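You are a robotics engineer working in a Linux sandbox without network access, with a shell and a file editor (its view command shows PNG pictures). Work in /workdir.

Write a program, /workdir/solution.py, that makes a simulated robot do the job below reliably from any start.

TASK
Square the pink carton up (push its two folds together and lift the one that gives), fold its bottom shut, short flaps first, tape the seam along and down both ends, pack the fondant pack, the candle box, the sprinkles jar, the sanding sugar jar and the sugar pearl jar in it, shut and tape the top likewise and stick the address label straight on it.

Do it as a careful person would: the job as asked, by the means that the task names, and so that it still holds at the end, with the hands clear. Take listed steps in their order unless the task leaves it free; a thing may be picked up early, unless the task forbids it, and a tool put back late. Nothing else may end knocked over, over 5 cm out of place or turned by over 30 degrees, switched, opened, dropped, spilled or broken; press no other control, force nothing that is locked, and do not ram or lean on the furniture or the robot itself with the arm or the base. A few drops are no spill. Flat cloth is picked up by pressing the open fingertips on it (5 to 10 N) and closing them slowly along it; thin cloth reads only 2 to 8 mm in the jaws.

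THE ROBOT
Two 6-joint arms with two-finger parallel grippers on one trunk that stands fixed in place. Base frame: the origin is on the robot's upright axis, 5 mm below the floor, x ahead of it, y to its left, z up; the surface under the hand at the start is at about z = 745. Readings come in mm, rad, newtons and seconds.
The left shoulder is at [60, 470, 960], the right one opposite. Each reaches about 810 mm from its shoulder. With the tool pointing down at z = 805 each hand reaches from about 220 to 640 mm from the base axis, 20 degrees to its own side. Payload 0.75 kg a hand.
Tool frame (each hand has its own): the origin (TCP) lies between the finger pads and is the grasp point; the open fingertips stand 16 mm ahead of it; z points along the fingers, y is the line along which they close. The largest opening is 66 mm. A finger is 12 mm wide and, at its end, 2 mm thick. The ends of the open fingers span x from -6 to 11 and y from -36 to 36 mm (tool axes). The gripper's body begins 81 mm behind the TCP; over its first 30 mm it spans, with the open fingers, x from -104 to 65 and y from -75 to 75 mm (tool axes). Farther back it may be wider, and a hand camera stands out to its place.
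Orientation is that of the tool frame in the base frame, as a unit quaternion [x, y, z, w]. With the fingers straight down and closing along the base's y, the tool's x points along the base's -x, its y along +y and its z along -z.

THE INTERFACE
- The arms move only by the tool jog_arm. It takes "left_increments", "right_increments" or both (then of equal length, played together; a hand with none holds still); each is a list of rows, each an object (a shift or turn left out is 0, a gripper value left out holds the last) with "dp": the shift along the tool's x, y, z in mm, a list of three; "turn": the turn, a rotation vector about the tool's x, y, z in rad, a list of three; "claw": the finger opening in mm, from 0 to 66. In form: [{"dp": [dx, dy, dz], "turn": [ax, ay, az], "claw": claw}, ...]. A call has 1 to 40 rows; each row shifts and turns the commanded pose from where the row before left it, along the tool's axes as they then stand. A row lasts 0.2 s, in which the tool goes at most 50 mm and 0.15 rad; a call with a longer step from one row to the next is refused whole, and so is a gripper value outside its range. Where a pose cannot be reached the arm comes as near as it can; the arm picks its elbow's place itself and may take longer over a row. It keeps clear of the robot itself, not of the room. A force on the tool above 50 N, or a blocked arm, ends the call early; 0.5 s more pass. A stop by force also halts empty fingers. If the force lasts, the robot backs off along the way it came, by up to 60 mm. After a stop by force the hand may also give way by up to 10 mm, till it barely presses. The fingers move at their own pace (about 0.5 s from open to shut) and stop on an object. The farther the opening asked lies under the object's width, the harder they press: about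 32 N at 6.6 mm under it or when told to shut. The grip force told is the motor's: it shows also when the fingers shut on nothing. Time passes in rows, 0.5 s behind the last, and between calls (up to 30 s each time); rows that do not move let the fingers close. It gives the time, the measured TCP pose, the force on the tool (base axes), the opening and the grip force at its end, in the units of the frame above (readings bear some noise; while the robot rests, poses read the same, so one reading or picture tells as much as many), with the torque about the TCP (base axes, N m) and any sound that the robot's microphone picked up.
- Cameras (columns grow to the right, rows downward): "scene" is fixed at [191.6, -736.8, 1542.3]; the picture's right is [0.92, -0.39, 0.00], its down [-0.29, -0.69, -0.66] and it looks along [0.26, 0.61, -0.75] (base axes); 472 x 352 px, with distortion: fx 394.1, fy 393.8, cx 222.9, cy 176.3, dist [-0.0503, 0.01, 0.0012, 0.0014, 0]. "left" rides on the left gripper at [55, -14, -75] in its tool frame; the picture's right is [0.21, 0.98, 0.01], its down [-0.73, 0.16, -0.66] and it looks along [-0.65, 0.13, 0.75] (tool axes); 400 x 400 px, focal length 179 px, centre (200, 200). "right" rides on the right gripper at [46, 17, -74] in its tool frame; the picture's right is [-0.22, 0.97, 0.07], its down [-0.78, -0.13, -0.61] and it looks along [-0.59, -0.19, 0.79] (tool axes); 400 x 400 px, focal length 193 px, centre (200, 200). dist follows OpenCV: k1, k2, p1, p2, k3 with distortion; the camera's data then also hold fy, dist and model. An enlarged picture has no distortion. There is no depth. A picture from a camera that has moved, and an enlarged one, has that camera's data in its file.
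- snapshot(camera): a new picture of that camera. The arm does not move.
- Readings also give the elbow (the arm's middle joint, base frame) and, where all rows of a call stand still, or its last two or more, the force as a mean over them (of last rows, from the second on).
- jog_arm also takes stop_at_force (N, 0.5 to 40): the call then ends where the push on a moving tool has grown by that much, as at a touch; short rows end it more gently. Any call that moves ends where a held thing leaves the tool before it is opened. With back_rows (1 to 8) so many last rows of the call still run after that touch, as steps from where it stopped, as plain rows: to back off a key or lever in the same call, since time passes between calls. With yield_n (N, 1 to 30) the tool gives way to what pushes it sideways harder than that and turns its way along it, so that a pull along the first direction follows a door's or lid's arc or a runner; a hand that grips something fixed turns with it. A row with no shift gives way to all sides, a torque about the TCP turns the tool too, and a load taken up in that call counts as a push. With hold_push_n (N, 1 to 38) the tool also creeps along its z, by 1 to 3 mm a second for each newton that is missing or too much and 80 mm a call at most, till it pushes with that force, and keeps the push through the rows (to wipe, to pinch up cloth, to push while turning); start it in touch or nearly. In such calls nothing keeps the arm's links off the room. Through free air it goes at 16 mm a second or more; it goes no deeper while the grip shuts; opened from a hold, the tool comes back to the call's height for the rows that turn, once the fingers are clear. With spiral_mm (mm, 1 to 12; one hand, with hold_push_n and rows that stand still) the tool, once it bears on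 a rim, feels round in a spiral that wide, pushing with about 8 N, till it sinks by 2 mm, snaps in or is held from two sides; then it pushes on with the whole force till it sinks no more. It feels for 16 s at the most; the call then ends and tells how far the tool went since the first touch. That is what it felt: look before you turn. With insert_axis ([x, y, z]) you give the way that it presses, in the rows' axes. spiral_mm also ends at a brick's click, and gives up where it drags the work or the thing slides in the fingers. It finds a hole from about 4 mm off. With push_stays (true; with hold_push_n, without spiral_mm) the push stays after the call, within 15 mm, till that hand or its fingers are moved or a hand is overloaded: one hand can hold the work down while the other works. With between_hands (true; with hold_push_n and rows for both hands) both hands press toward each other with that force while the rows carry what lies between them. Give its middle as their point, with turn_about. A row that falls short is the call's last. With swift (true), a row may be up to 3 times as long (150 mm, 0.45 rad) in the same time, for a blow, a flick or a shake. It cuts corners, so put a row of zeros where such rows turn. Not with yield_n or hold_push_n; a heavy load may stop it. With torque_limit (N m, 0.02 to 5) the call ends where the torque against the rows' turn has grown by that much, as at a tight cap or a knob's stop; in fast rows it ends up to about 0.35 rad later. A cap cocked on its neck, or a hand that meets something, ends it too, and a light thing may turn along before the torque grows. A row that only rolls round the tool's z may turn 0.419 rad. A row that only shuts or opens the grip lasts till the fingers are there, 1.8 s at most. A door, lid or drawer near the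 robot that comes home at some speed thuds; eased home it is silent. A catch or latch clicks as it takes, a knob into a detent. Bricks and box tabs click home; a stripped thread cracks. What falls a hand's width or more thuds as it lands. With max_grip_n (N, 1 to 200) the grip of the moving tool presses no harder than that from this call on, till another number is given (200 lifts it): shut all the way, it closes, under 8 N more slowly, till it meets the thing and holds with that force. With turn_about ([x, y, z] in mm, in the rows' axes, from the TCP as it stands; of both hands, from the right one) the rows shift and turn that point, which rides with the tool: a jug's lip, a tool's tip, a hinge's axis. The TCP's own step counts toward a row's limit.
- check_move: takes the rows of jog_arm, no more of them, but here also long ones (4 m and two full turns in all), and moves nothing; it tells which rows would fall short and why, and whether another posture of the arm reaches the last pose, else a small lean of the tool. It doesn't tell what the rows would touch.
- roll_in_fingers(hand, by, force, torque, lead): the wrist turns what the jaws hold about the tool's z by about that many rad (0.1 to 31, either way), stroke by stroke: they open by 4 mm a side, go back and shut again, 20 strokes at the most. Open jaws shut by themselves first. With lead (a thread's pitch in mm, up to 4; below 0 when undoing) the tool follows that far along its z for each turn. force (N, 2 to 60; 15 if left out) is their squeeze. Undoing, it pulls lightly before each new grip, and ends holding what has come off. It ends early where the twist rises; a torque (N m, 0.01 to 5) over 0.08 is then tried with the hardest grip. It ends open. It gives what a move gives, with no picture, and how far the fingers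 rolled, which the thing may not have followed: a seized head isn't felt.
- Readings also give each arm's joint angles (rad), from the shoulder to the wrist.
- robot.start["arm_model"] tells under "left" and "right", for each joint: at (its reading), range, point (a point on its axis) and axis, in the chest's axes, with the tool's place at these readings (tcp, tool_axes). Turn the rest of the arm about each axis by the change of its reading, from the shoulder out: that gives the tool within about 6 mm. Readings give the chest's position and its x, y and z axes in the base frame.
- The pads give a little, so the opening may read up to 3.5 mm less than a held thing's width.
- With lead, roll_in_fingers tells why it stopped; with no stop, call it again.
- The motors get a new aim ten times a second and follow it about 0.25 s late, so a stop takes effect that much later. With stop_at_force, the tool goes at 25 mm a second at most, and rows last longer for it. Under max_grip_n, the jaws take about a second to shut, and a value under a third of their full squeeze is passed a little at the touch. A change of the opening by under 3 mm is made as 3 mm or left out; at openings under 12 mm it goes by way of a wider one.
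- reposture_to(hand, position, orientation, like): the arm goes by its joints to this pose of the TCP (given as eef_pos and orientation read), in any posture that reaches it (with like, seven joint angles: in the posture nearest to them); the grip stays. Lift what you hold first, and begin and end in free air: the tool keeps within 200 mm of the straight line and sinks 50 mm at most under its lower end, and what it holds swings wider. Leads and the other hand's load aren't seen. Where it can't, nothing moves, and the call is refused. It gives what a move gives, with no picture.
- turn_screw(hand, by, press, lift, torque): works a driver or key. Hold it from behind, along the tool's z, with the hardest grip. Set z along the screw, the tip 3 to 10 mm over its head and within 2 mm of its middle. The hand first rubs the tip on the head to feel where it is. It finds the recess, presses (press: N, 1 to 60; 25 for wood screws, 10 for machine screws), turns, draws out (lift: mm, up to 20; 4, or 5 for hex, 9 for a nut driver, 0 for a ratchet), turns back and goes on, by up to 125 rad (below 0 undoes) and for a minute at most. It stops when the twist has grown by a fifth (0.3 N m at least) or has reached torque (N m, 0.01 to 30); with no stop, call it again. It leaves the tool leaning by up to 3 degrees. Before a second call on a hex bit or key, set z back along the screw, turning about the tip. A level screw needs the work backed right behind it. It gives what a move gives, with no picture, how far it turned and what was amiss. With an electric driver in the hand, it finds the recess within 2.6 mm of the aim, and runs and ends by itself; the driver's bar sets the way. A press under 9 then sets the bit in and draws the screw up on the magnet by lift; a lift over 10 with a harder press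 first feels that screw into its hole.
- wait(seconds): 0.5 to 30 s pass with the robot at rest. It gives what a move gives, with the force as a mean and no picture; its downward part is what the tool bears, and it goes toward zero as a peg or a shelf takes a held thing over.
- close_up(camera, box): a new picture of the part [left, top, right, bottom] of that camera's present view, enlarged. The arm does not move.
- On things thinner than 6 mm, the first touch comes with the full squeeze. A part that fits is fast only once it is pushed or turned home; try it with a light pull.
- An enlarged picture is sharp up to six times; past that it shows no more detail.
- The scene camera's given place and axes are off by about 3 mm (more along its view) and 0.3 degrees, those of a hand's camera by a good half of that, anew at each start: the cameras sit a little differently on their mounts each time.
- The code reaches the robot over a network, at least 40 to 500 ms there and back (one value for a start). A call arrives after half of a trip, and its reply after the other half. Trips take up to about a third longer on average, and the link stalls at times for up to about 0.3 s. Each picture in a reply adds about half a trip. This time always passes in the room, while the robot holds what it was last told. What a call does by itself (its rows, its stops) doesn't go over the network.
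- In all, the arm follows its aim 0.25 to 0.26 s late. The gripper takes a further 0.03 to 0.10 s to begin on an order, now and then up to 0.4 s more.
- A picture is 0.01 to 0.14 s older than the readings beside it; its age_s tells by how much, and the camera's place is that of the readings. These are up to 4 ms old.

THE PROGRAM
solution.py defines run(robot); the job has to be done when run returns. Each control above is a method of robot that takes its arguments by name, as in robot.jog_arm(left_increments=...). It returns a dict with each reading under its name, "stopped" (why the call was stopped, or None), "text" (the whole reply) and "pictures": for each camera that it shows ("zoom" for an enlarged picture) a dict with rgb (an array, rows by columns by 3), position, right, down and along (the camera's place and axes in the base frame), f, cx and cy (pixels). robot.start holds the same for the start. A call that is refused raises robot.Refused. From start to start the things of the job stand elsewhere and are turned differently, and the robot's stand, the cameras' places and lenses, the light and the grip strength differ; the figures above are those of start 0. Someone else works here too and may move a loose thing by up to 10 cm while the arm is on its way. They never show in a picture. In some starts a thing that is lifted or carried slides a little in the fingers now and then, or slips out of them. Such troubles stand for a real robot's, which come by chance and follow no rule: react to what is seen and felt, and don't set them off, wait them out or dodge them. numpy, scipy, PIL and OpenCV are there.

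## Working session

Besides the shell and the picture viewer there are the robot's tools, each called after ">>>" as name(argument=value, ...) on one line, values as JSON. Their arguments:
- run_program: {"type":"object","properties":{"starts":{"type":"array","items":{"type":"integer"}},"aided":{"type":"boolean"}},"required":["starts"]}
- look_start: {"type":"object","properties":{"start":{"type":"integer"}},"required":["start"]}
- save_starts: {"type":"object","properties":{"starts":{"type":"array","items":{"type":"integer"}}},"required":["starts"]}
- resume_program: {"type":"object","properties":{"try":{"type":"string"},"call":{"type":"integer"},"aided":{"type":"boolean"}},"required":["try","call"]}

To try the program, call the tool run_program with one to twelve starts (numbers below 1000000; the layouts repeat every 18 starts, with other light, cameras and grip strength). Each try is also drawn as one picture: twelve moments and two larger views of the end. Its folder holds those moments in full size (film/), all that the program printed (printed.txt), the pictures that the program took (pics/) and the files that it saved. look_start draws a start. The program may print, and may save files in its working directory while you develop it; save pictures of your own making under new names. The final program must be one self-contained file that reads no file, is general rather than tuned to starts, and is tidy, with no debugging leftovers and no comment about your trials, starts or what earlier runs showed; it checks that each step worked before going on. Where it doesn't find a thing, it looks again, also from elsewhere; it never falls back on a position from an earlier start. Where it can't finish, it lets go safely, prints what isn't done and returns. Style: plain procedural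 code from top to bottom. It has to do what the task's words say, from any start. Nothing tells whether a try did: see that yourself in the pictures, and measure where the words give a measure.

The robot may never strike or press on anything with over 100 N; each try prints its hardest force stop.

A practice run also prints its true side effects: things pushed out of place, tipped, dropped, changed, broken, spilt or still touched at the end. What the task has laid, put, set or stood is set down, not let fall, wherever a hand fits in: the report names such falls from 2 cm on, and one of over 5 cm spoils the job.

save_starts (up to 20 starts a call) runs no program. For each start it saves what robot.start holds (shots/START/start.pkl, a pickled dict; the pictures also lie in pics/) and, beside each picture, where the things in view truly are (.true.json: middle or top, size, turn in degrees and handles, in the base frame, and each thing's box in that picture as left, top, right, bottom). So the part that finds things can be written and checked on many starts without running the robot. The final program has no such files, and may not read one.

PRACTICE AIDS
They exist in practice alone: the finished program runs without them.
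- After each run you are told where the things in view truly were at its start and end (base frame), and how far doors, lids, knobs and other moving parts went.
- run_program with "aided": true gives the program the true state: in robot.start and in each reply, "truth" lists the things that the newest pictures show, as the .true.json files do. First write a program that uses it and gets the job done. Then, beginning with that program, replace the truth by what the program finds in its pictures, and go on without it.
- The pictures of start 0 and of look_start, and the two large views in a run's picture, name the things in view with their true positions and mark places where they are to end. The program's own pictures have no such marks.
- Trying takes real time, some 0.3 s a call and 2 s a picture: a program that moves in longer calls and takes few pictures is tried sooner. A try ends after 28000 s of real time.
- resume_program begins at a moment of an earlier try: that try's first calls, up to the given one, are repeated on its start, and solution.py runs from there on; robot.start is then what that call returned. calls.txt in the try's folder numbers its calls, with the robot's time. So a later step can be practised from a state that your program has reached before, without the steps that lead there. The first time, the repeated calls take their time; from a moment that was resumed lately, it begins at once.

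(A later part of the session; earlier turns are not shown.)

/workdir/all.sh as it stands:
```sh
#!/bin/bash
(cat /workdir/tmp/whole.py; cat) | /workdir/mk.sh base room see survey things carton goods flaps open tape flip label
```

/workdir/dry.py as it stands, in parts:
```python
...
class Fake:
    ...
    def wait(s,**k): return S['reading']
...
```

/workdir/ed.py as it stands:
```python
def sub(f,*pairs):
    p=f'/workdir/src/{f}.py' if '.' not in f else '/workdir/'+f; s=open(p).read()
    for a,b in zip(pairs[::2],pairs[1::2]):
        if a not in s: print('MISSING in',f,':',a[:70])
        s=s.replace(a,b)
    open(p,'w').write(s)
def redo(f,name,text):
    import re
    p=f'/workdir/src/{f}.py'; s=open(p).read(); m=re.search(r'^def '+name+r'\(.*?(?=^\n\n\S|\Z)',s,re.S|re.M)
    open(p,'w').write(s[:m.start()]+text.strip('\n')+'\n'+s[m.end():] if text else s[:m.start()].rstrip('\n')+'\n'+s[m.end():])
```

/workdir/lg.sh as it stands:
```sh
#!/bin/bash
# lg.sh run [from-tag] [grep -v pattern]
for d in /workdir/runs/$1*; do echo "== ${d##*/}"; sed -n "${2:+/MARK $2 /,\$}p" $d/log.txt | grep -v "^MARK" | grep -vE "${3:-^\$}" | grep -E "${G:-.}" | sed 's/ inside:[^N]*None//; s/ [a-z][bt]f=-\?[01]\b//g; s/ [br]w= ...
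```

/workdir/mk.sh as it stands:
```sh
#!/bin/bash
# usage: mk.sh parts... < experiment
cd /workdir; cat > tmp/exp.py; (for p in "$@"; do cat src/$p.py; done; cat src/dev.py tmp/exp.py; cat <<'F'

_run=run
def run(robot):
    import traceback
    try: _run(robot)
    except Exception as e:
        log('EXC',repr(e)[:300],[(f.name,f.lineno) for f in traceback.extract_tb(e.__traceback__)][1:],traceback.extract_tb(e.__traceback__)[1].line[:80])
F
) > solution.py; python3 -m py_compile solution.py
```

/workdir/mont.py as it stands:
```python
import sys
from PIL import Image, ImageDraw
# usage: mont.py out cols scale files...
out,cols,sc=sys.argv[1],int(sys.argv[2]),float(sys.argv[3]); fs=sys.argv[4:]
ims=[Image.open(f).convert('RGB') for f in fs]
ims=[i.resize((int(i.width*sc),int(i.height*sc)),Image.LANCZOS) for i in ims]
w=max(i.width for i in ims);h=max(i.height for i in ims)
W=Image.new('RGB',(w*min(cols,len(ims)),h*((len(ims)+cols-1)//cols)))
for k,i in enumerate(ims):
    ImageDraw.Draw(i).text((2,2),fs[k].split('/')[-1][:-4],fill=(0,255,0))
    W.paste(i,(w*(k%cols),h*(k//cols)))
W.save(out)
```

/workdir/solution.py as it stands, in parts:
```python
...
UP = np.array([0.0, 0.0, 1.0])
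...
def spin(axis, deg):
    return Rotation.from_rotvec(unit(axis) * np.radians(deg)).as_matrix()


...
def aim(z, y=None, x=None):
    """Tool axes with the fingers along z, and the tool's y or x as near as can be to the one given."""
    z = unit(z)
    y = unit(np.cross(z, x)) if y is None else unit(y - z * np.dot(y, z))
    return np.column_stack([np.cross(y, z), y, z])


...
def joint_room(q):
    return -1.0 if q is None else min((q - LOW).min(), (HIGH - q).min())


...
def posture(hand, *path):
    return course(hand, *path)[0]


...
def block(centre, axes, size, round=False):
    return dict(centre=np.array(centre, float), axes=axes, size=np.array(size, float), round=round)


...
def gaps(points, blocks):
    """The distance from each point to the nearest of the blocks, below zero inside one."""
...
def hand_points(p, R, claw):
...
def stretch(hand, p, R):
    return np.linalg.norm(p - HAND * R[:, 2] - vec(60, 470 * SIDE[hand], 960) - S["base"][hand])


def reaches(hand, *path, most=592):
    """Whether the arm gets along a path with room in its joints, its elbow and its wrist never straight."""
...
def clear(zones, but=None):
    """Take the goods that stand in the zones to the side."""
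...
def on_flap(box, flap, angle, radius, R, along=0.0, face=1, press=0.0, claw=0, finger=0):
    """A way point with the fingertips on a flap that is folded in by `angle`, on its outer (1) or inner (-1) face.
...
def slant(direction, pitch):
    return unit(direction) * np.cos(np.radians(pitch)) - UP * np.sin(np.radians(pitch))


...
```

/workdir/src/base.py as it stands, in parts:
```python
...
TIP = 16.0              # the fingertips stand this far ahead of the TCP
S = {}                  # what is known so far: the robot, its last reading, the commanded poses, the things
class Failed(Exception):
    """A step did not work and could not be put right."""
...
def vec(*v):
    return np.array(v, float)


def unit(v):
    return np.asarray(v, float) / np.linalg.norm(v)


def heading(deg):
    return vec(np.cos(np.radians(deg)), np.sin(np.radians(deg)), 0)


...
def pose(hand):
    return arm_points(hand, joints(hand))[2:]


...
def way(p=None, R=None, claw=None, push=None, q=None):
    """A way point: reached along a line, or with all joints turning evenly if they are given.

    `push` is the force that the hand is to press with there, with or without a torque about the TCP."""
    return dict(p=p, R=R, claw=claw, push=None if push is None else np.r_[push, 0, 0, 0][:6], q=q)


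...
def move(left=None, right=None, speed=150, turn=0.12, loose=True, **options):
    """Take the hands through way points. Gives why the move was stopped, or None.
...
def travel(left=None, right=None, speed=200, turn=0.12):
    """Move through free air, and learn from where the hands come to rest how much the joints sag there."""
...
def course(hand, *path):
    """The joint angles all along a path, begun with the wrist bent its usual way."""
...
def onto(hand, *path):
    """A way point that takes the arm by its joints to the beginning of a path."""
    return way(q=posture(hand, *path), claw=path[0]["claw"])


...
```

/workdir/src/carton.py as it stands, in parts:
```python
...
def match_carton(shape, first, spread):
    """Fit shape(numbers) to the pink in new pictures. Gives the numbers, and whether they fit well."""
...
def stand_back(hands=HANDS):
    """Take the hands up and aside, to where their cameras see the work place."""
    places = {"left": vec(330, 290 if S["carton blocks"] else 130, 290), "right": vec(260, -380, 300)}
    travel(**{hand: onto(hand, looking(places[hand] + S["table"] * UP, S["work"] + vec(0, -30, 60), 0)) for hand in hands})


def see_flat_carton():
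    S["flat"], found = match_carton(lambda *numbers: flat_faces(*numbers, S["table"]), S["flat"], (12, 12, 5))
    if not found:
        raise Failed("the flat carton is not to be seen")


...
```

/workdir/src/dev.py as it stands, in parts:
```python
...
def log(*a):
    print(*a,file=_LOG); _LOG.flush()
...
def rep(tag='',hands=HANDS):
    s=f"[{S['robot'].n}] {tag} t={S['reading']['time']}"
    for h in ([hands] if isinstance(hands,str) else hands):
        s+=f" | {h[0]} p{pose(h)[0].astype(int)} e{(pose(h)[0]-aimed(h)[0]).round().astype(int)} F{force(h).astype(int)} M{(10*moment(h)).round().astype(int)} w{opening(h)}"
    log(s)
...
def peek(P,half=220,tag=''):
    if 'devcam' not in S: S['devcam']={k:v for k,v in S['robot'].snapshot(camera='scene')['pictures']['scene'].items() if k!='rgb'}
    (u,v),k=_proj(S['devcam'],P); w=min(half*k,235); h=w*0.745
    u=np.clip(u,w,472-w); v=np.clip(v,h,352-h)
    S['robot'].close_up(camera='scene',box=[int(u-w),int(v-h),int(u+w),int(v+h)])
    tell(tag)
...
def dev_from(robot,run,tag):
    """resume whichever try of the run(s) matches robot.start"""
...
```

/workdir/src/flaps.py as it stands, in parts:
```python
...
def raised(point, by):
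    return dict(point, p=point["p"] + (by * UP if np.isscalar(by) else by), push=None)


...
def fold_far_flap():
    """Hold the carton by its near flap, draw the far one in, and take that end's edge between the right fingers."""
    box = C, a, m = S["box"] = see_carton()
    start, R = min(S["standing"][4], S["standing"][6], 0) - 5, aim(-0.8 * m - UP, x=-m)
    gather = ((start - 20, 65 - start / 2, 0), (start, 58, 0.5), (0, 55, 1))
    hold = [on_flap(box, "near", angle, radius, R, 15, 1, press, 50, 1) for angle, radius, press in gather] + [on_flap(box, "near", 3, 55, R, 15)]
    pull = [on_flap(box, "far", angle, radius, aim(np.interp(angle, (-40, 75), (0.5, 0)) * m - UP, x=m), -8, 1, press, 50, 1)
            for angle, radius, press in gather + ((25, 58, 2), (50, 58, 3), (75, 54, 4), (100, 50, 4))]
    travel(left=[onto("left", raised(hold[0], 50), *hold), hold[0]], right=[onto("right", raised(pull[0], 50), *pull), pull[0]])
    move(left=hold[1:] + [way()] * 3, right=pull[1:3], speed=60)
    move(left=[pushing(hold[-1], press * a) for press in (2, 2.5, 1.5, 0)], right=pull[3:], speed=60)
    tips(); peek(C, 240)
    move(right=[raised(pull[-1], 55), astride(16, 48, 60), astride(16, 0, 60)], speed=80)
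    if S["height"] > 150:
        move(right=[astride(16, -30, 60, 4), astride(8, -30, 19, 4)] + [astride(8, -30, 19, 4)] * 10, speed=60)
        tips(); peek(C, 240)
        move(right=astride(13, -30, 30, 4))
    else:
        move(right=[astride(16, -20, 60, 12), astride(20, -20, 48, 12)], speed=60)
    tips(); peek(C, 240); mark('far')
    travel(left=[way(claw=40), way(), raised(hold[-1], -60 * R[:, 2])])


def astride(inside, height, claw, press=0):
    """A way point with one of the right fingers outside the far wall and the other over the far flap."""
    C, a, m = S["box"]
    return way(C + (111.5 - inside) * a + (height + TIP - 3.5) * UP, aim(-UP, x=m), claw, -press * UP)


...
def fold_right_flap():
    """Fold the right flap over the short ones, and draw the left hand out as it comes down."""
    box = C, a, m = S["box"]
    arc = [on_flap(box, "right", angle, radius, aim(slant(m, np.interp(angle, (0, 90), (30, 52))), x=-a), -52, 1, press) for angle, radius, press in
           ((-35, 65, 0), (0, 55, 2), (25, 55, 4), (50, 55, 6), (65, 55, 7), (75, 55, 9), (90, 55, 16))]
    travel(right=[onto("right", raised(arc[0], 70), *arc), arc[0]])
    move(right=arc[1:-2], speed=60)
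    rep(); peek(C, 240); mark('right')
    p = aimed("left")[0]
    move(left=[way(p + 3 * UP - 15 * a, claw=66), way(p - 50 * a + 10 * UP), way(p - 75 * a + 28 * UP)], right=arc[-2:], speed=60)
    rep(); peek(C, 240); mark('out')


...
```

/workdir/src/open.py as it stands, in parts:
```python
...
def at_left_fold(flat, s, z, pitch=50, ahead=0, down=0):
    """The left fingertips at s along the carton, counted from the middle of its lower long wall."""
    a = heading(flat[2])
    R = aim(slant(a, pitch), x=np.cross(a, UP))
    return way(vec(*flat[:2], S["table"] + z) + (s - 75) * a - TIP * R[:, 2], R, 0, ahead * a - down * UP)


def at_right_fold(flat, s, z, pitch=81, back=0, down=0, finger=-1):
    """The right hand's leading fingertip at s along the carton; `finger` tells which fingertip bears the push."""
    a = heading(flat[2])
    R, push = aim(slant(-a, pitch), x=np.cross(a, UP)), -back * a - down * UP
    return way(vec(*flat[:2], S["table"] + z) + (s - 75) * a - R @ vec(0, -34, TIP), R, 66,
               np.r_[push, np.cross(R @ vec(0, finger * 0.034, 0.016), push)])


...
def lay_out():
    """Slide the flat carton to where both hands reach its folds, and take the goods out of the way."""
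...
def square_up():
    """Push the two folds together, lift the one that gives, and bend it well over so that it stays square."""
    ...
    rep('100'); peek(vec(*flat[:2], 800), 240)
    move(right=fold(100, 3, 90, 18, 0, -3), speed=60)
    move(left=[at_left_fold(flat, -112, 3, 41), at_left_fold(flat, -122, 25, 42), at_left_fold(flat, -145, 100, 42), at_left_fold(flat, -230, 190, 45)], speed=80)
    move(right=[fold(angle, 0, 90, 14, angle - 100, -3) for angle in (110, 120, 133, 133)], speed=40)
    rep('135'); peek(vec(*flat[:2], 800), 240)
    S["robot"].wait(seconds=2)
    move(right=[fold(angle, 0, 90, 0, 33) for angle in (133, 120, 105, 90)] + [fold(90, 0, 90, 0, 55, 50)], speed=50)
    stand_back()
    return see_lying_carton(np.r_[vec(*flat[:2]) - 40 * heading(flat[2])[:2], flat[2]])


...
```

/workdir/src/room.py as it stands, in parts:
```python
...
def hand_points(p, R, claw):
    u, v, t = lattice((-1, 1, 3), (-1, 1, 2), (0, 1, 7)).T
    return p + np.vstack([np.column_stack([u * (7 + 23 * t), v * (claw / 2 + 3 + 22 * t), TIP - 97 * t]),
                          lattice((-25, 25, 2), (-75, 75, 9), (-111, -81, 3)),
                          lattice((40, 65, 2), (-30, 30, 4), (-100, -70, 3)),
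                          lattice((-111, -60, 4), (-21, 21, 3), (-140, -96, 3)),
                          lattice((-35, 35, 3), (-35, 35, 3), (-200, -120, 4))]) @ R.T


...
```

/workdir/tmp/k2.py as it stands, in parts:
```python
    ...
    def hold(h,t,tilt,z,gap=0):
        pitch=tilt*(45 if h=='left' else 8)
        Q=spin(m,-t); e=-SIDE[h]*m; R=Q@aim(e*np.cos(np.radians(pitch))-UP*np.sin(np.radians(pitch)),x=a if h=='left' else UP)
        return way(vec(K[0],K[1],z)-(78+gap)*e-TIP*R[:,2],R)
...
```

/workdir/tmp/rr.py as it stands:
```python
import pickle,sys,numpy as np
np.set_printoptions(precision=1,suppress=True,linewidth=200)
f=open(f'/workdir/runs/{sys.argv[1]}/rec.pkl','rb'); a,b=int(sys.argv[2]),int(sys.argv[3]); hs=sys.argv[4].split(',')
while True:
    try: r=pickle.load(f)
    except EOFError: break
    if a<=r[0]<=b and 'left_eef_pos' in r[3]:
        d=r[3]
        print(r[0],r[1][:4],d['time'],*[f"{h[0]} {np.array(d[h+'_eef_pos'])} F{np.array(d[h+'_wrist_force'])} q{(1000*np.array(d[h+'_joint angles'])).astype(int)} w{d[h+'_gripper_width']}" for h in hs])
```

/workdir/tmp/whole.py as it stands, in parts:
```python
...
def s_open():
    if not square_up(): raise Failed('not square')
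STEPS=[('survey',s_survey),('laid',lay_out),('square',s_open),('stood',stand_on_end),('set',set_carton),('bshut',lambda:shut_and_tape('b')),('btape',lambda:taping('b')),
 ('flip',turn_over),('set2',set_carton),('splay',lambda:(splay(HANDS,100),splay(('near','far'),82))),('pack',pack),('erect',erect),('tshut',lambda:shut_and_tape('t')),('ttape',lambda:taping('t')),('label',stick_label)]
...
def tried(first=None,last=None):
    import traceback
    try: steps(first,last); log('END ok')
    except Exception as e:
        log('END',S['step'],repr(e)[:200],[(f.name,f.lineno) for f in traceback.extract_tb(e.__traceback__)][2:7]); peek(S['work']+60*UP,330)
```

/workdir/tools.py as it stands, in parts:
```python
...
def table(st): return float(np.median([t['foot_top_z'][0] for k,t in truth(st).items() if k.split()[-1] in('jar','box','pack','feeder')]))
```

```bash
cd /workdir && for d in runs/07[0-9]_* runs/08[0-9]_*; do if grep -q "^push" $d/log.txt; then echo "$d $(grep -E '^(gauge|push|at [0-9.]*$|at [0-9.]* *$)' $d/log.txt | cut -c1-28 | tr '\n' ' ') $(grep -A1 '^push' $d/log.txt | grep -o 'lw=[0-9]*' | head -1)"; fi; done; grep -B3 -A1 "^push" runs/075_start*/log.txt | cut -c1-220 | head -24
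```

```text
runs/073_start0 gauge [-4.  -3.7  2.1] push 3 h 22 256.764065126439 push 4.5 h 24 256.4041904010 push 6 h 24 256.218196138428 push 7.5 h 24 255.6757439111 push 9 h 24 255.426086449105 push 11 h 25 254.84244149520 push 13 h 25 254.65801880402 push 15 h 26 254.49383480271 push 18 h 26 253.99240415127  
runs/073_start3 gauge [-0.  -0.3  0.5] push 3 h 22 253.507436734448 push 4.5 h 23 253.9967158690 push 6 h 23 254.171305772463 push 7.5 h 23 254.2233068213 push 9 h 24 254.388744475266 push 11 h 24 254.04307930148 push 13 h 24 253.34958054840 push 15 h 25 253.32463007253 push 18 h 25 253.32463007253  
runs/073_start6 gauge [-5.9  0.8  0.5] push 3 h 24 257.217400971699 push 4.5 h 25 257.6822022527 push 6 h 26 257.580470478728 push 7.5 h 26 257.5181605943 push 9 h 27 256.477011915880 push 11 h 27 256.29218786070 push 13 h 27 256.02907454442 push 15 h 27 255.74319308319 push 18 h 29 254.01622140642  
runs/075_start0 gauge [-3.9 -3.8  2.1] at 7.875902702910594 push 12 355  lw=36
runs/075_start12 gauge [ 6.8  0.  -0.8] at 5.67693536795673 push 18 339  lw=52
runs/075_start3 gauge [-0.2 -0.1  0.5] at 7.010866312637745 push 15 344  lw=44
runs/075_start6 gauge [-5.7  0.8  0.6] at 8.090095589152952 push 12 356  lw=37
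runs/085_start0 gauge [-3.8 -3.7  2.1] at 10.378419995620447 push 5 357  lw=2
runs/085_start12 gauge [ 6.5  0.3 -0.8] at 9.120805261970418 push 12 355  lw=34
runs/085_start3 gauge [ 0.1 -0.4  0.3] at 10.19299639441897 push 12 355  lw=35
runs/085_start6 gauge [-5.8  0.8  0.4] at 10.211784232095397 push 12 356  lw=36
runs/075_start0/log.txt-MARK laid call 78 t 143.0 14:27:59
runs/075_start0/log.txt-at 7.875902702910594
runs/075_start0/log.txt-MARK at call 80 t 152.4 14:28:03
runs/075_start0/log.txt:push 12 355
runs/075_start0/log.txt-[87]  TRUE bbf=-0 lbf=-0 rbf=-0 ltf=0 rtf=-0 bw=144 lw=36 rw=36 carton:[ 389 -198  747] y-81 t0 inside:[ 345 -205  823] y-81 tNone
--
runs/075_start12/log.txt-MARK laid call 66 t 101.5 14:27:36
runs/075_start12/log.txt-at 5.67693536795673
runs/075_start12/log.txt-MARK at call 68 t 108.4 14:27:40
runs/075_start12/log.txt:push 18 339
runs/075_start12/log.txt-[77]  TRUE bbf=0 lbf=0 rbf=-0 ltf=0 rtf=-0 bw=128 lw=52 rw=52 carton:[ 371 -199  747] y-84 t1 inside:[ 326 -203  823] y-84 tNone
--
runs/075_start3/log.txt-[132] restate left [  3   1  -2  70 -13 -57] [ 2 -9 -1 -4  0  8]
runs/075_start3/log.txt-at 7.010866312637745
runs/075_start3/log.txt-MARK at call 133 t 198.5 14:28:44
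runs/075_start3/log.txt:push 15 344
runs/075_start3/log.txt-[141]  TRUE bbf=0 lbf=0 rbf=-0 ltf=0 rtf=-0 bw=136 lw=44 rw=44 carton:[ 393 -188  737] y-74 t0 inside:[ 350 -200  814] y-74 tNone
--
runs/075_start6/log.txt-MARK laid call 53 t 87.3 14:27:48
runs/075_start6/log.txt-at 8.090095589152952
runs/075_start6/log.txt-MARK at call 55 t 94.8 14:27:51
runs/075_start6/log.txt:push 12 356
runs/075_start6/log.txt-[62]  TRUE bbf=0 lbf=0 rbf=-0 btf=0 ltf=0 bw=143 lw=37 rw=37 carton:[ 390 -204  740] y-85 t0 inside:[ 346 -209  817] y-85 tNone
```

```bash
cd /workdir && cat ed.py && python3 - <<'E'
from ed import *
sub('flaps','(75, 54, 4), (100, 50, 4))]','(80, 54, 4), (110, 50, 4))]',
 'move(right=[raised(pull[-1], 55), astride(16, 48, 60), astride(16, 0, 60)], speed=80)','move(right=[raised(pull[-1], 80), astride(12, 66, 56), astride(14, 0, 56)], speed=80)',
 'raised(hold[-1], -60 * R[:, 2])])','way(hold[-1]["p"] - 60 * R[:, 2])])')
redo('open','square_up','''def square_up(corner, height):
    """Push the two folds together, lift the one that gives, and bend it well over so that it stays square.

    The carton stands open by `corner` degrees at first; a flat one's edge is met `height` over the table."""
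    flat = S["flat"]

    def fold(angle, push=0, pitch=81, down=0, s=0, z=0):
        c, h = 150 * heading(angle)[:2]
        line = push * unit((220 + c, h))
        return at_right_fold(flat, 110 + c + s, h + z - 1, pitch, line[0], line[1] + down, 1 if down else -1)

    def stop(pitch, push=7):
        return at_left_fold(flat, -110, 1, pitch, push, 3)

    travel(left=[onto("left", at_left_fold(flat, -130, 120)), at_left_fold(flat, -130, 20)],
           right=[onto("right", fold(corner, s=30, z=120 - corner)), fold(corner, s=30, z=17)])
    move(left=[at_left_fold(flat, -118, 12), at_left_fold(flat, -116, 1, 50, 0, 2), at_left_fold(flat, -116, 1, 50, 2, 2)], speed=30)
    if corner:
        move(right=[fold(corner, s=20, z=-4), fold(corner, 3)], speed=30)
    else:
        corner = lift_fold(height)
    move(left=[stop(pitch) for pitch in (48, 47, 45, 42, 41)], right=[fold(angle, 6) for angle in np.linspace(corner, 100, 5)], speed=50)
    rep('100'); peek(vec(*flat[:2], 800), 240)
    move(right=fold(100, 3, 90, 18, 0, -3), speed=60)
    move(left=[at_left_fold(flat, -112, 3, 41), at_left_fold(flat, -122, 25, 42), at_left_fold(flat, -145, 100, 42), at_left_fold(flat, -230, 190, 45)], speed=80)
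    move(right=[fold(angle, 0, 90, 14, angle - 100, -3) for angle in (110, 120, 133, 133)], speed=40)
    rep('135'); peek(vec(*flat[:2], 800), 240)
    S["robot"].wait(seconds=2)
    move(right=[fold(angle, 0, 90, 0, 33) for angle in (133, 120, 105, 90)] + [fold(90, 0, 90, 0, 55, 50)], speed=50)
    stand_back()


def lift_fold(height):
    """Squeeze the flat carton ever harder while its right fold is raised, till it gives. Gives how far it is open then."""
    flat = S["flat"]
    for s in (280, 274, 268):
        travel(right=at_right_fold(flat, s, height), speed=30)
    move(right=at_right_fold(flat, 254, height, 81, 2), speed=30)
    log('at', (pose('right')[0] + pose('right')[1] @ vec(0, -34, TIP))[2] - S['table'])
    for push, tilt in ((5, 1.5), (6, 4), (8, 7), (10, 10), (12, 13), (15, 16), (18, 19)):
        c, h = heading(tilt)[:2]
        move(left=[at_left_fold(flat, -116, 1, 50, min(push, 9), 3)] * 2, right=[at_right_fold(flat, 370 * c - 115, 370 * h + height - 6.5, 81, push * c, push * h)] * 2, speed=40)
        p, R = pose("right")
        span = np.linalg.norm(p + R @ vec(0, -34, TIP) - vec(*flat[:2], S["table"] + 3) + 190 * heading(flat[2]))
        if span < 361:
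            break
    log('push', push, round(span)); peek(vec(*flat[:2], 780), 240)
    return max(40, 2.5 * tilt)
''')
redo('open','see_lying_carton','''def open_carton():
    corner = 0
    for height in (7.8, 5.8, 9.3, 7.8, 4.5):
        if not corner:
            lay_out()
        square_up(corner, height)
        x, y, yaw = S["flat"]
        for corner, back in ((90, 40), (60, 70), (30, 75)):
            S["lying"], found = match_carton(lying_faces, np.r_[(x, y) - back * heading(yaw)[:2], yaw, corner], (12, 12, 5, 12))
            if found:
                break
        corner = S["lying"][3] if found and S["lying"][3] > 12 else 0
        if abs(corner - 90) < 14:
            return
        if corner:
            S["flat"] = S["lying"][:3] + 75 * heading(S["lying"][2])
        else:
            see_flat_carton()
    raise Failed("the carton could not be squared up")
''')
sub('tmp/whole.py',"('square',s_open)","('square',open_carton)")
E
./all.sh <<'E'
def run(robot): dev_from(robot,'085_start','set'); tried('bshut')
E
grep "MARK set " runs/085*/log.txt
```

```text
def sub(f,*pairs):
    p=f'/workdir/src/{f}.py' if '.' not in f else '/workdir/'+f; s=open(p).read()
    for a,b in zip(pairs[::2],pairs[1::2]):
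        if a not in s: print('MISSING in',f,':',a[:70])
        s=s.replace(a,b)
    open(p,'w').write(s)
def redo(f,name,text):
    import re
    p=f'/workdir/src/{f}.py'; s=open(p).read(); m=re.search(r'^def '+name+r'\(.*?(?=^\n\n\S|\Z)',s,re.S|re.M)
    open(p,'w').write(s[:m.start()]+text.strip('\n')+'\n'+s[m.end():] if text else s[:m.start()].rstrip('\n')+'\n'+s[m.end():])
runs/085_start12/log.txt:MARK set call 114 t 192.1 15:19:52
runs/085_start3/log.txt:MARK set call 151 t 258.3 15:20:41
runs/085_start6/log.txt:MARK set call 94 t 169.3 15:19:54
```

>>> resume_program(try="085_start3", call=151, aided=true)

```text
start 3: the program ran to its end; ended at 320 s after 38 calls; force stops 1, the hardest at 50 N; side effects: order carton back bottom is still touched; order carton front bottom is still touched; picture: runs/086_start3/film.png
truly, at the start (base frame, mm): pink carton middle [387.0, -174.0, 737.0], turned -60.0 degrees; fondant pack middle [299.0, 43.0, 752.0], turned 70.0 degrees; pink carton inside top [348.0, -196.0, 814.0], turned -60.0 degrees; candle box middle [336.0, 198.0, 748.0], turned -94.0 degrees; sprinkles jar middle [394.0, 181.0, 772.0], turned 176.0 degrees; sanding sugar jar middle [403.0, 18.0, 772.0], turned 20.0 degrees; sugar pearl jar middle [532.0, -29.0, 772.0], turned 3.0 degrees; address label middle [538.0, 110.0, 811.0], turned -71.0 degrees; pink carton left bottom flap middle [296.0, -186.0, 744.0], turned to 0.0 degrees (shut 90.0, open 0.0); pink carton left wall middle [369.0, -143.0, 744.0], turned to 2.0 degrees (shut 90.0, open 0.0); pink carton front bottom flap middle [310.0, -218.0, 737.0], turned to 0.0 degrees (shut 90.0, open 0.0); label feeder middle [562.0, 119.0, 773.0], turned -71.0 degrees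; pink carton left top flap middle [443.0, -101.0, 744.0], turned to 0.0 degrees (shut 90.0, open 0.0); pink carton front top flap middle [464.0, -129.0, 737.0], turned to 0.0 degrees (shut 90.0, open 0.0); pink carton back bottom flap middle [385.0, -348.0, 747.0], turned to 0.0 degrees (shut 90.0, open 0.0); pink carton back wall middle [462.0, -304.0, 747.0], turned to 178.0 degrees (shut 90.0, open 0.0)
truly, at the end (base frame, mm): pink carton middle [402.0, -247.0, 862.0], turned -13.0 degrees; fondant pack middle [420.0, 269.0, 752.0], turned -149.0 degrees; pink carton inside top [419.0, -173.0, 907.0], turned -13.0 degrees; candle box middle [336.0, 198.0, 748.0], turned -94.0 degrees; sprinkles jar middle [394.0, 181.0, 772.0], turned 176.0 degrees; sanding sugar jar middle [251.0, 195.0, 772.0], turned 51.0 degrees; sugar pearl jar middle [532.0, -29.0, 772.0], turned 3.0 degrees; address label middle [538.0, 110.0, 811.0], turned -71.0 degrees; pink carton back bottom flap middle [437.0, -124.0, 941.0], turned to 42.0 degrees (shut 90.0, open 0.0); pink carton front bottom flap middle [409.0, -217.0, 934.0], turned to 55.3 degrees (shut 90.0, open 0.0); pink carton right bottom flap middle [495.0, -188.0, 909.0], turned to 89.9 degrees (shut 90.0, open 0.0); pink carton left bottom flap middle [350.0, -159.0, 909.0], turned to 89.1 degrees (shut 90.0, open 0.0); pink carton back wall middle [443.0, -99.0, 862.0], turned to 92.6 degrees (shut 90.0, open 0.0); pink carton right wall middle [532.0, -198.0, 862.0], turned to 87.4 degrees (shut 90.0, open 0.0); pink carton left wall middle [314.0, -148.0, 862.0], turned to 87.4 degrees (shut 90.0, open 0.0); pink carton front top flap middle [403.0, -243.0, 773.0], turned to 6.6 degrees (shut 90.0, open 0.0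)
truly, parts that move: pink carton left bottom flap turns from 90 (shut) to 0 (open) degrees: 0 at the start, -1.2 to 104.9 on the way, 89.1 at the end; pink carton left wall turns from 90 (shut) to 0 (open) degrees: 2 at the start, 2 to 135 on the way, 87.4 at the end; pink carton front bottom flap turns from 90 (shut) to 0 (open) degrees: 0 at the start, -3.5 to 90.3 on the way, 55.3 at the end; pink carton left top flap turns from 90 (shut) to 0 (open) degrees: 0 at the start, -0.1 to 0 on the way, -0.1 at the end; pink carton front top flap turns from 90 (shut) to 0 (open) degrees: 0 at the start, -0.4 to 6.6 on the way, 6.6 at the end; pink carton back bottom flap turns from 90 (shut) to 0 (open) degrees: 0 at the start, -1.5 to 45.1 on the way, 42 at the end; pink carton back wall turns from 90 (shut) to 0 (open) degrees: 178 at the start, 45 to 178 on the way, 92.6 at the end; pink carton right bottom flap turns from 90 (shut) to 0 (open) degrees: -0 at the start, -0 to 155.4 on the way, 89.9 at the end
```

```bash
cd /workdir && ./lg.sh 086 "" seen
```

```text
== 086_start3
[155] carton [414 -169 -15 80 2 2 -1 3] err [-1 0.8 0.4] 80 in 0.84 out 0.02 [78 44 49]
[155] TRUE lw=80 carton:[382 -239 862] y-15 t90
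 tips l[-109 14 50] F[15 -12 4] r[72 -14 -17] F[1 0 8]
[159] TRUE rbf=113 lw=90 carton:[391 -249 862] y-16 t90
 tips l[-113 15 50] F[-7 6 -0] r[113 0 -35] F[-12 -10 3]
[162] TRUE rbf=155 lw=89 carton:[390 -245 862] y-15 t90
 tips l[-113 15 50] F[-5 6 -0] r[113 -1 -41] F[11 10 1]
[164] TRUE rbf=145 lw=89 carton:[390 -245 862] y-15 t90
 tips l[-89 29 55] F[-10 11 2] r[121 -8 -38] F[8 4 0]
[168] TRUE lbf=18 rbf=145 lw=86 carton:[391 -250 863] y-15 t89
 tips l[-67 21 41] F[-11 12 4] r[123 -10 -38] F[8 3 0]
[170] TRUE lbf=46 rbf=145 lw=86 carton:[392 -252 863] y-15 t90
 [171] stopped in row 5 (right hand): the held thing left the tool; the commanded pose is now the measured one
 tips l[-75 -3 14] F[-2 -8 18] r[124 -11 -35] F[-0 -5 -7]
[173] TRUE fbf=-3 lbf=71 rbf=141 lw=86 carton:[394 -257 862] y-14 t90
[176] | l p[351 -102 913] e[2 2 -2] F[0 1 11] w65.9 | r p[357 -193 953] e[4 0 4] F[-6 -10 8] w0.0
[177] TRUE fbf=59 lbf=105 rbf=87 btf=13 lw=88 carton:[403 -240 862] y-14 t91
[178] | l p[275 -84 955] e[-2 1 13] F[1 -14 -3] w66.0 | r p[358 -185 928] e[3 1 1] F[-4 -4 12] w0.0
[179] TRUE fbf=90 lbf=90 rbf=90 lw=87 carton:[403 -239 862] y-12 t90
 [181] stopped in row 12 (left hand): the force on the tool passed its limit at 50 N (the readings are from after the stop) (hand on the other arm); the commanded pose is now the m
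[181] hold | l p[426 -160 970] e[0 0 0] F[5 -13 5] w66.0 | r p[358 -192 928] e[0 0 0] F[1 -1 4] w0.0
[182] TRUE bbf=45 fbf=90 lbf=90 rbf=90 lw=87 carton:[402 -246 862] y-12 t90
[188] carton [422 -174 -13 87 90 92 90 87] err [-0.4 -0.4 0.2] 87 in 0.95 out 0.37 [3 74 50]
[188] TRUE bbf=42 fbf=55 lbf=89 rbf=90 ftf=7 lw=87 carton:[402 -247 862] y-13 t90
[188] carton [422 -174 -13 87 90 92 90 87] err [-0.4 -0.4 0.2] 87 in 0.95 out 0.37 [3 74 50]
[188] TRUE bbf=42 fbf=55 lbf=89 rbf=90 ftf=7 lw=87 carton:[402 -247 862] y-13 t90
END btape Failed('the carton does not stand as it should') [('<lambda>', 1705), ('taping', 1701), ('see_carton', 876)]
[189] TRUE bbf=42 fbf=55 lbf=89 rbf=90 ftf=7 lw=87 carton:[402 -247 862] y-13 t90
far=164 fork=173 right=177 out=179 bhold=184 bshut=184 
```

```bash
cd /workdir && R=runs/086_start3; python3 mont.py tmp/a.png 3 1 $R/p0173.png $R/p0179.png $R/p0182.png; cat > tmp/hd.py <<'E'
import os,pickle,sys
os.chdir('/tmp')
exec(open('/workdir/solution.py').read())
def hand_blocks(p,R,w): return [block(p+R@c,R,s) for c,s in (((0,0,-96),(50,150,30)),((0,0,-150),(70,70,100)),((-85,0,-118),(52,42,44)),((52,0,-85),(26,60,30)),((0,0,-60),(44,w+40,40)),((0,0,-15),(20,w+14,55)))]
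def load(st): S.clear(); S.update(pickle.load(open(f'/workdir/tmp/sv{st}.pkl','rb')))
def clearance(l,r): return min(gaps(hand_points(l['p'],l['R'],l['claw'] or 0),hand_blocks(r['p'],r['R'],r['claw'] or 0)).min(),gaps(hand_points(r['p'],r['R'],r['claw'] or 0),hand_blocks(l['p'],l['R'],l['claw'] or 0)).min())
E
cat > tmp/t1.py <<'E'
exec(open('/workdir/tmp/hd.py').read())
load(3)
for H in (175.5,103):
  box=C,a,m=S['work']+H*UP,heading(-15),heading(75)
  for yawl,al in ((-30,30),(-30,40),(-20,35)):
    R = aim(slant(spin(UP, yawl) @ a, 42), x=-UP)
    arc=[on_flap(box,'left',an,np.interp(an,(-25,15,45),(65,52,48)),R,al,1,0,66,1) for an in range(-25,91,5)]
    out=[]
    for pitch,along,yaw in ((52,-52,0),(42,-52,0),(35,-52,0),(30,-52,0),(35,-45,0)):
        r=on_flap(box,'right',90,55,aim(slant(spin(UP,yaw)@m,pitch),x=-a),along)
        out.append((pitch,along,round(min(clearance(l,r) for l in arc)),round(joint_room(posture('right',r)),2)))
    print(H,yawl,al,round(max(stretch('left',l['p'],l['R']) for l in arc)),reaches('left',*arc),out)
E
python3 -W ignore tmp/t1.py
```

```text
175.5 -30 30 590 True [(52, -52, 3, np.float64(0.96)), (42, -52, 4, np.float64(0.86)), (35, -52, 4, np.float64(0.79)), (30, -52, 5, np.float64(0.75)), (35, -45, 2, np.float64(0.81))]
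175.5 -30 40 596 False [(52, -52, 0, np.float64(0.96)), (42, -52, 10, np.float64(0.86)), (35, -52, 11, np.float64(0.79)), (30, -52, 11, np.float64(0.75)), (35, -45, 7, np.float64(0.81))]
175.5 -20 35 610 False [(52, -52, -11, np.float64(0.96)), (42, -52, 1, np.float64(0.86)), (35, -52, 5, np.float64(0.79)), (30, -52, 6, np.float64(0.75)), (35, -45, 3, np.float64(0.81))]
103 -30 30 581 True [(52, -52, 3, np.float64(0.89)), (42, -52, 4, np.float64(0.8)), (35, -52, 4, np.float64(0.76)), (30, -52, 5, np.float64(0.73)), (35, -45, 2, np.float64(0.78))]
103 -30 40 588 True [(52, -52, 0, np.float64(0.89)), (42, -52, 10, np.float64(0.8)), (35, -52, 11, np.float64(0.76)), (30, -52, 11, np.float64(0.73)), (35, -45, 7, np.float64(0.78))]
103 -20 35 602 False [(52, -52, -11, np.float64(0.89)), (42, -52, 1, np.float64(0.8)), (35, -52, 5, np.float64(0.76)), (30, -52, 6, np.float64(0.73)), (35, -45, 3, np.float64(0.78))]
```

View /workdir/tmp/a.png

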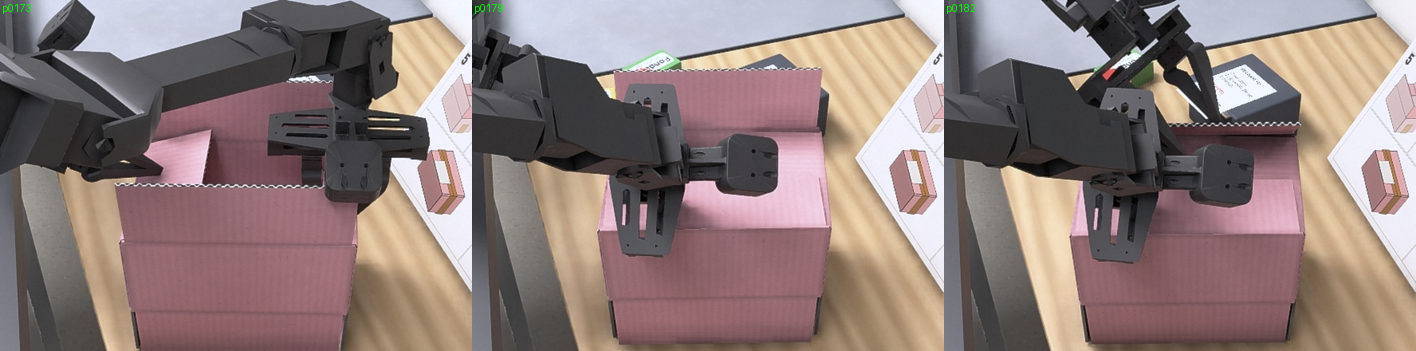

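```bash
cd /workdir && python3 - <<'E'
from ed import *
sub('room','v * (claw / 2 + 3 + 22 * t)','v * (claw / 2 + 2 + 19 * np.minimum(1.8 * t, 1))')
for f in ('dry.py','tmp/hd.py'): sub(f,'((0,0,-60),(44,w+40,40)),((0,0,-15),(20,w+14,55))','((0,0,-56),(40,w+42,50)),((0,0,-20),(24,w+32,24)),((0,0,3),(14,w+14,24))')
E
./all.sh <<'E'
def run(robot): dev_from(robot,'085_start','set'); tried('bshut')
E
cat > tmp/t1.py <<'E'
exec(open('/workdir/tmp/hd.py').read())
load(3)
for H in (175.5,103):
  box=C,a,m=S['work']+H*UP,heading(-15),heading(75)
  R = aim(slant(spin(UP, -30) @ a, 42), x=-UP)
  arc=[on_flap(box,'left',an,np.interp(an,(-25,15,45),(65,52,48)),R,30,1,0,66,1) for an in range(-25,91,5)]
  fk=on_flap(box,'near',94,48,aim(slant(a,24),x=-UP),0,claw=66,finger=-1)
  for nm,x in (('-a',-a),('up',UP),('dn',-UP)):
    for yaw in (0,15,-15):
      out=[]
      for pitch in (52,42,35,28):
        Rr=aim(slant(spin(UP,yaw)@m,pitch),x=x); r=on_flap(box,'right',90,55,Rr,-52)
        rs=[on_flap(box,'right',an,55,Rr,-52) for an in (-35,0,30,60,75,90)]
        try: jr=round(joint_room(course('right',*rs)),2)
        except Failed: jr=-1
        out.append((pitch,round(min(clearance(l,r) for l in arc)),round(min(clearance(fk,r) for r in rs[:4])),float(jr)))
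      print(H,nm,yaw,out)
E
python3 -W ignore tmp/t1.py
```

```text
175.5 -a 0 [(52, -1, 29, 0.83), (42, 2, 30, 0.73), (35, 4, 29, 0.67), (28, 5, 29, 0.62)]
175.5 -a 15 [(52, -2, 30, 0.93), (42, -1, 31, 0.87), (35, 0, 31, 0.83), (28, 1, 31, 0.79)]
175.5 -a -15 [(52, -3, 29, 0.75), (42, 3, 29, 0.63), (35, 6, 29, 0.55), (28, 7, 28, 0.49)]
175.5 up 0 [(52, -4, 33, 0.83), (42, 2, 33, 0.73), (35, 4, 33, 0.67), (28, 5, 33, 0.62)]
175.5 up 15 [(52, -2, 32, 0.93), (42, -1, 33, 0.87), (35, 1, 34, 0.83), (28, 2, 34, 0.79)]
175.5 up -15 [(52, -8, 32, 0.75), (42, 3, 33, 0.63), (35, 5, 32, 0.55), (28, 6, 32, 0.49)]
175.5 dn 0 [(52, -1, 33, 0.83), (42, 2, 33, 0.73), (35, 4, 33, 0.67), (28, 5, 33, 0.62)]
175.5 dn 15 [(52, -2, 32, 0.93), (42, -1, 33, 0.87), (35, 1, 34, 0.83), (28, 2, 34, 0.75)]
175.5 dn -15 [(52, 1, 32, 0.75), (42, 3, 33, 0.63), (35, 5, 32, 0.55), (28, 6, 32, 0.43)]
103 -a 0 [(52, -1, 29, 0.71), (42, 2, 30, 0.63), (35, 4, 29, 0.59), (28, 5, 29, 0.56)]
103 -a 15 [(52, -2, 30, 0.82), (42, -1, 31, 0.77), (35, 0, 31, 0.75), (28, 1, 31, 0.74)]
103 -a -15 [(52, -3, 29, 0.62), (42, 3, 29, 0.52), (35, 6, 29, 0.46), (28, 7, 28, 0.41)]
103 up 0 [(52, -4, 33, 0.71), (42, 2, 33, 0.63), (35, 4, 33, 0.59), (28, 5, 33, 0.56)]
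103 up 15 [(52, -2, 32, 0.82), (42, -1, 33, 0.77), (35, 1, 34, 0.75), (28, 2, 34, 0.74)]
103 up -15 [(52, -8, 32, 0.62), (42, 3, 33, 0.52), (35, 5, 32, 0.46), (28, 6, 32, 0.41)]
103 dn 0 [(52, -1, 33, 0.71), (42, 2, 33, 0.63), (35, 4, 33, 0.49), (28, 5, 33, 0.31)]
103 dn 15 [(52, -2, 32, 0.82), (42, -1, 33, 0.77), (35, 1, 34, 0.62), (28, 2, 34, 0.47)]
103 dn -15 [(52, 1, 32, 0.62), (42, 3, 33, 0.5), (35, 5, 32, 0.25), (28, 6, 32, 0.12)]
```

```bash
cd /workdir && cat > tmp/t1.py <<'E'
exec(open('/workdir/tmp/hd.py').read())
load(3)
box=C,a,m=S['work']+175*UP,heading(-15),heading(75)
R = aim(slant(spin(UP, -30) @ a, 42), x=-UP)
arc=[on_flap(box,'left',an,np.interp(an,(-25,15,45),(65,52,48)),R,30,1,0,66,1) for an in range(-25,91,5)]
for rad in (45,38,32):
    for al in (-70,-52,-30):
      print(rad,al,[round(min(clearance(l,on_flap(box,'right',90,rad,aim(slant(m,pitch),x=-a),al)) for l in arc)) for pitch in (52,42,35,28)])
E
python3 -W ignore tmp/t1.py; python3 - <<'E'
from ed import *
sub('flaps','(0, 90), (30, 52)','(0, 90), (28, 36)','((-35, 65, 0), (0, 55, 2), (25, 55, 4), (50, 55, 6), (65, 55, 7), (75, 55, 9), (90, 55, 16))','((-35, 65, 0), (0, 55, 2), (25, 55, 4), (50, 52, 6), (65, 48, 7), (75, 42, 10), (90, 34, 20))')
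E
./all.sh <<'E'
def run(robot): dev_from(robot,'085_start','set'); tried('bshut')
E
```

```text
45 -70 [9, 15, 16, 16]
45 -52 [7, 8, 8, 8]
45 -30 [2, 2, 2, 3]
38 -70 [15, 20, 20, 20]
38 -52 [12, 13, 13, 14]
38 -30 [7, 8, 9, 9]
32 -70 [20, 24, 24, 25]
32 -52 [17, 18, 18, 18]
32 -30 [12, 13, 13, 14]
```

>>> resume_program(try="085_start3", call=151, aided=true)

```text
start 3: the program ran to its end; ended at 398 s after 69 calls; force stops 0; side effects: none; picture: runs/087_start3/film.png
truly, at the start (base frame, mm): pink carton middle [387.0, -174.0, 737.0], turned -60.0 degrees; fondant pack middle [299.0, 43.0, 752.0], turned 70.0 degrees; pink carton inside top [348.0, -196.0, 814.0], turned -60.0 degrees; candle box middle [336.0, 198.0, 748.0], turned -94.0 degrees; sprinkles jar middle [394.0, 181.0, 772.0], turned 176.0 degrees; sanding sugar jar middle [403.0, 18.0, 772.0], turned 20.0 degrees; sugar pearl jar middle [532.0, -29.0, 772.0], turned 3.0 degrees; address label middle [538.0, 110.0, 811.0], turned -71.0 degrees; pink carton left bottom flap middle [296.0, -186.0, 744.0], turned to 0.0 degrees (shut 90.0, open 0.0); pink carton left wall middle [369.0, -143.0, 744.0], turned to 2.0 degrees (shut 90.0, open 0.0); pink carton front bottom flap middle [310.0, -218.0, 737.0], turned to 0.0 degrees (shut 90.0, open 0.0); label feeder middle [562.0, 119.0, 773.0], turned -71.0 degrees; pink carton left top flap middle [443.0, -101.0, 744.0], turned to 0.0 degrees (shut 90.0, open 0.0); pink carton front top flap middle [464.0, -129.0, 737.0], turned to 0.0 degrees (shut 90.0, open 0.0); pink carton back bottom flap middle [385.0, -348.0, 747.0], turned to 0.0 degrees (shut 90.0, open 0.0); pink carton back wall middle [462.0, -304.0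, 747.0], turned to 178.0 degrees (shut 90.0, open 0.0)
truly, at the end (base frame, mm): pink carton middle [394.0, -302.0, 862.0], turned 14.0 degrees; fondant pack middle [420.0, 269.0, 752.0], turned -149.0 degrees; pink carton inside top [375.0, -227.0, 907.0], turned 14.0 degrees; candle box middle [336.0, 198.0, 748.0], turned -94.0 degrees; sprinkles jar middle [394.0, 181.0, 772.0], turned 176.0 degrees; sanding sugar jar middle [251.0, 195.0, 772.0], turned 51.0 degrees; sugar pearl jar middle [532.0, -29.0, 772.0], turned 3.0 degrees; address label middle [538.0, 110.0, 811.0], turned -71.0 degrees; pink carton left bottom flap middle [305.0, -245.0, 909.0], turned to 90.0 degrees (shut 90.0, open 0.0); pink carton back bottom flap middle [369.0, -189.0, 912.0], turned to 90.3 degrees (shut 90.0, open 0.0); pink carton front bottom flap middle [385.0, -264.0, 913.0], turned to 90.3 degrees (shut 90.0, open 0.0); pink carton right bottom flap middle [448.0, -208.0, 909.0], turned to 90.0 degrees (shut 90.0, open 0.0); pink carton left wall middle [268.0, -253.0, 862.0], turned to 89.0 degrees (shut 90.0, open 0.0); pink carton back wall middle [359.0, -152.0, 862.0], turned to 91.0 degrees (shut 90.0, open 0.0); pink carton right wall middle [485.0, -200.0, 862.0], turned to 89.0 degrees (shut 90.0, open 0.0); label feeder middle [562.0, 119.0, 773.0], turned -71.0 degrees
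truly, parts that move: pink carton left bottom flap turns from 90 (shut) to 0 (open) degrees: 0 at the start, -1.2 to 104.9 on the way, 90 at the end; pink carton left wall turns from 90 (shut) to 0 (open) degrees: 2 at the start, 2 to 90.9 on the way, 89 at the end; pink carton front bottom flap turns from 90 (shut) to 0 (open) degrees: 0 at the start, -5.1 to 90.4 on the way, 90.3 at the end; pink carton left top flap turns from 90 (shut) to 0 (open) degrees: 0 at the start, -0.1 to 0.9 on the way, 0.9 at the end; pink carton front top flap turns from 90 (shut) to 0 (open) degrees: 0 at the start, 0 to 7 on the way, 1.8 at the end; pink carton back bottom flap turns from 90 (shut) to 0 (open) degrees: 0 at the start, -1.5 to 90.3 on the way, 90.3 at the end; pink carton back wall turns from 90 (shut) to 0 (open) degrees: 178 at the start, 89.1 to 178 on the way, 91 at the end; pink carton right bottom flap turns from 90 (shut) to 0 (open) degrees: -0 at the start, -0 to 155.2 on the way, 90 at the end
```

```bash
cd /workdir && ./lg.sh 087 fork seen
```

```text
== 087_start3
[176] | l p[348 -104 914] e[-2 0 0] F[0 0 11] w66.0 | r p[356 -197 952] e[6 4 8] F[-4 -6 12] w0.0
[177] TRUE fbf=60 lbf=105 rbf=87 btf=8 lw=87 carton:[398 -244 862] y-15 t90
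[178] | l p[276 -84 955] e[-1 1 13] F[1 -13 -4] w66.0 | r p[349 -204 924] e[1 5 0] F[0 4 25] w0.0
[179] TRUE fbf=90 lbf=90 rbf=90 ftf=7 lw=87 carton:[395 -254 862] y-15 t90
[181] hold | l p[418 -166 930] e[1 -2 4] F[0 0 16] w66.0 | r p[349 -206 924] e[1 3 0] F[-1 1 22] w0.0
[182] TRUE bbf=90 fbf=90 lbf=90 rbf=90 lw=87 carton:[395 -255 862] y-15 t90
[185] restate right [28 9 -26 -22 -1 21] [8 0 -17 -1 -1 10]
[189] carton [372 -205 15 89 90 89 90 91] err [0.5 -1.7 0.3] 89 in 0.92 out 0.04 [21 42 53]
[189] TRUE bbf=90 fbf=89 lbf=90 rbf=90 lw=89 carton:[390 -279 862] y14 t92
swing 94.2409560342194 [0 150 -75]
[195] gun | r p[475 -644 760] e[-5 0 1] F[0 -1 6] w22.4
[197] | l p[415 -168 927] e[-3 -5 2] F[0 -5 16] w66.0 | r p[590 -134 992] e[0 0 0] F[11 3 -6] w21.7
[198] TRUE bbf=90 fbf=90 lbf=90 rbf=90 carton:[389 -279 862] y14 t92 pe gun:[590 -141 935] y-156 t87
 roller [135.6 0 -92.5] in hand [-178.9 -35.2 -74.5] [0 -21.6 0.4]
 [199] heard: rip
[199] | l p[415 -168 927] e[-3 -5 2] F[2 -5 14] w66.0 | r p[477 -173 1123] e[2 -4 14] F[9 2 9] w21.7
[200] TRUE bbf=90 fbf=90 lbf=90 rbf=90 carton:[389 -279 862] y14 t92 pe gun:[496 -172 1068] y29 t91
 roller [84.7 4.3 15.4] in hand [-181.8 -32.7 -69.2] [-0.7 -20.1 -0.8]
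[202] | l p[330 -141 923] e[2 4 -4] F[1 -1 21] w0.0 | r p[476 -173 1123] e[1 -4 14] F[7 2 8] w21.7
[203] TRUE bbf=90 fbf=90 lbf=90 rbf=90 lw=89 carton:[389 -279 862] y14 t92 pe gun:[495 -171 1068] y23 t90
 roller [83.8 0.7 15.4] in hand [-180.2 -32 -73.1] [2.8 -20.8 -0.3]
 [204] heard: rip, rip, rip, rip
 [205] heard: rip
None
[205] | l p[329 -140 923] e[1 5 -4] F[-3 6 17] w0.0 | r p[140 -256 1009] e[6 2 0] F[-8 -2 -1] w23.0
[206] TRUE bbf=90 fbf=90 lbf=90 rbf=90 lw=89 carton:[389 -279 862] y14 t92 pe gun:[190 -248 979] y12 t88
 roller [-126.8 -1.9 -67.3] in hand [-176.3 -56.2 -71.1] [0.2 -20.7 6.2]
 [207] heard: snap
None
[207] | l p[329 -140 923] e[1 5 -4] F[-4 7 18] w0.0 | r p[216 -238 1164] e[-2 -2 9] F[0 0 -9] w22.8
[208] TRUE bbf=90 fbf=90 lbf=90 rbf=90 lw=89 carton:[389 -279 862] y14 t92 pe gun:[229 -237 1106] y180 t91
 roller [-205.4 3.9 59.3] in hand [-178.7 -51.7 -68.8] [2.4 -19.2 5.8]
[210] restate right [0 -2 -26 12 60 9] [-1 -7 -19 15 58 6]
[215] TRUE bbf=90 fbf=90 lbf=90 rbf=90 ftf=2 lw=89 carton:[394 -302 862] y14 t90
[219] carton [376 -227 14 89 83 86 83 83] err [-0.1 0.3 -0.3] 89 in 0.67 out 0.00 [83 55 72]
[219] TRUE bbf=90 fbf=90 lbf=90 rbf=90 lw=89 carton:[394 -302 862] y14 t90
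END flip Failed('the left arm does not reach [374 -104 937]') [('turn_over', 1494), ('onto', 348), ('posture', 343), ('course', 338), ('leg', 185)]
[220] TRUE bbf=90 fbf=90 lbf=90 rbf=90 lw=89 carton:[394 -302 862] y14 t90
far=164 fork=173 right=177 out=179 bhold=185 bshut=185 pre=198 anchor=203 cut=210 btaped=215 btape=215 
```

```bash
cd /workdir && R=runs/087_start3; python3 mont.py tmp/a.png 3 1 $R/p0182.png $R/p0189.png $R/p0215.png; python3 tmp/rr.py 087_start3 180 190 left,right | sed 's/q\[[^]]*\]//g'
```

```text
180 jog_ 310.3 l [ 437.3  -84.3 1000.6] F[ 1.3 -2.2  4.2]  w66.0 r [ 353.3 -198.   930.3] F[-0.1  3.7 25.1]  w0.0
181 jog_ 313.4 l [ 418.7 -164.4  932.4] F[ 0.8  0.1 16.9]  w66.0 r [ 353.3 -199.4  929.8] F[-1.1  1.7 22.2]  w0.0
183 jog_ 315.7 l [ 416.1 -166.4  930.1] F[ 2.3 -4.7 15.3]  w66.0 r [ 311.4 -360.7 1015.9] F[ 0.1  0.5 -3.8]  w0.0
184 jog_ 317.7 l [ 416.1 -166.4  930.1] F[ 2.3 -4.4 14.5]  w66.0 r [ 258.9 -378.3 1039.3] F[-0.4 -0.2 -4.2]  w65.9
185 repo 318.6 l [ 416.1 -166.4  930.1] F[ 0.4 -4.8 15.6]  w66.0 r [ 259.3 -377.9 1038.2] F[-4.2 -2.  -3.5]  w65.9
186 jog_ 320.4 l [ 416.1 -166.4  930.1] F[ 2.9 -4.5 16.4]  w66.0 r [ 323.2 -223.  1128.2] F[-5.7 -4.6 -5.7]  w65.9
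190 jog_ 323.1 l [ 416.  -166.5  930.1] F[ 2.2 -4.2 15.3]  w66.0 r [ 258.7 -378.1 1037. ] F[3.7 0.5 3.8]  w65.9
```

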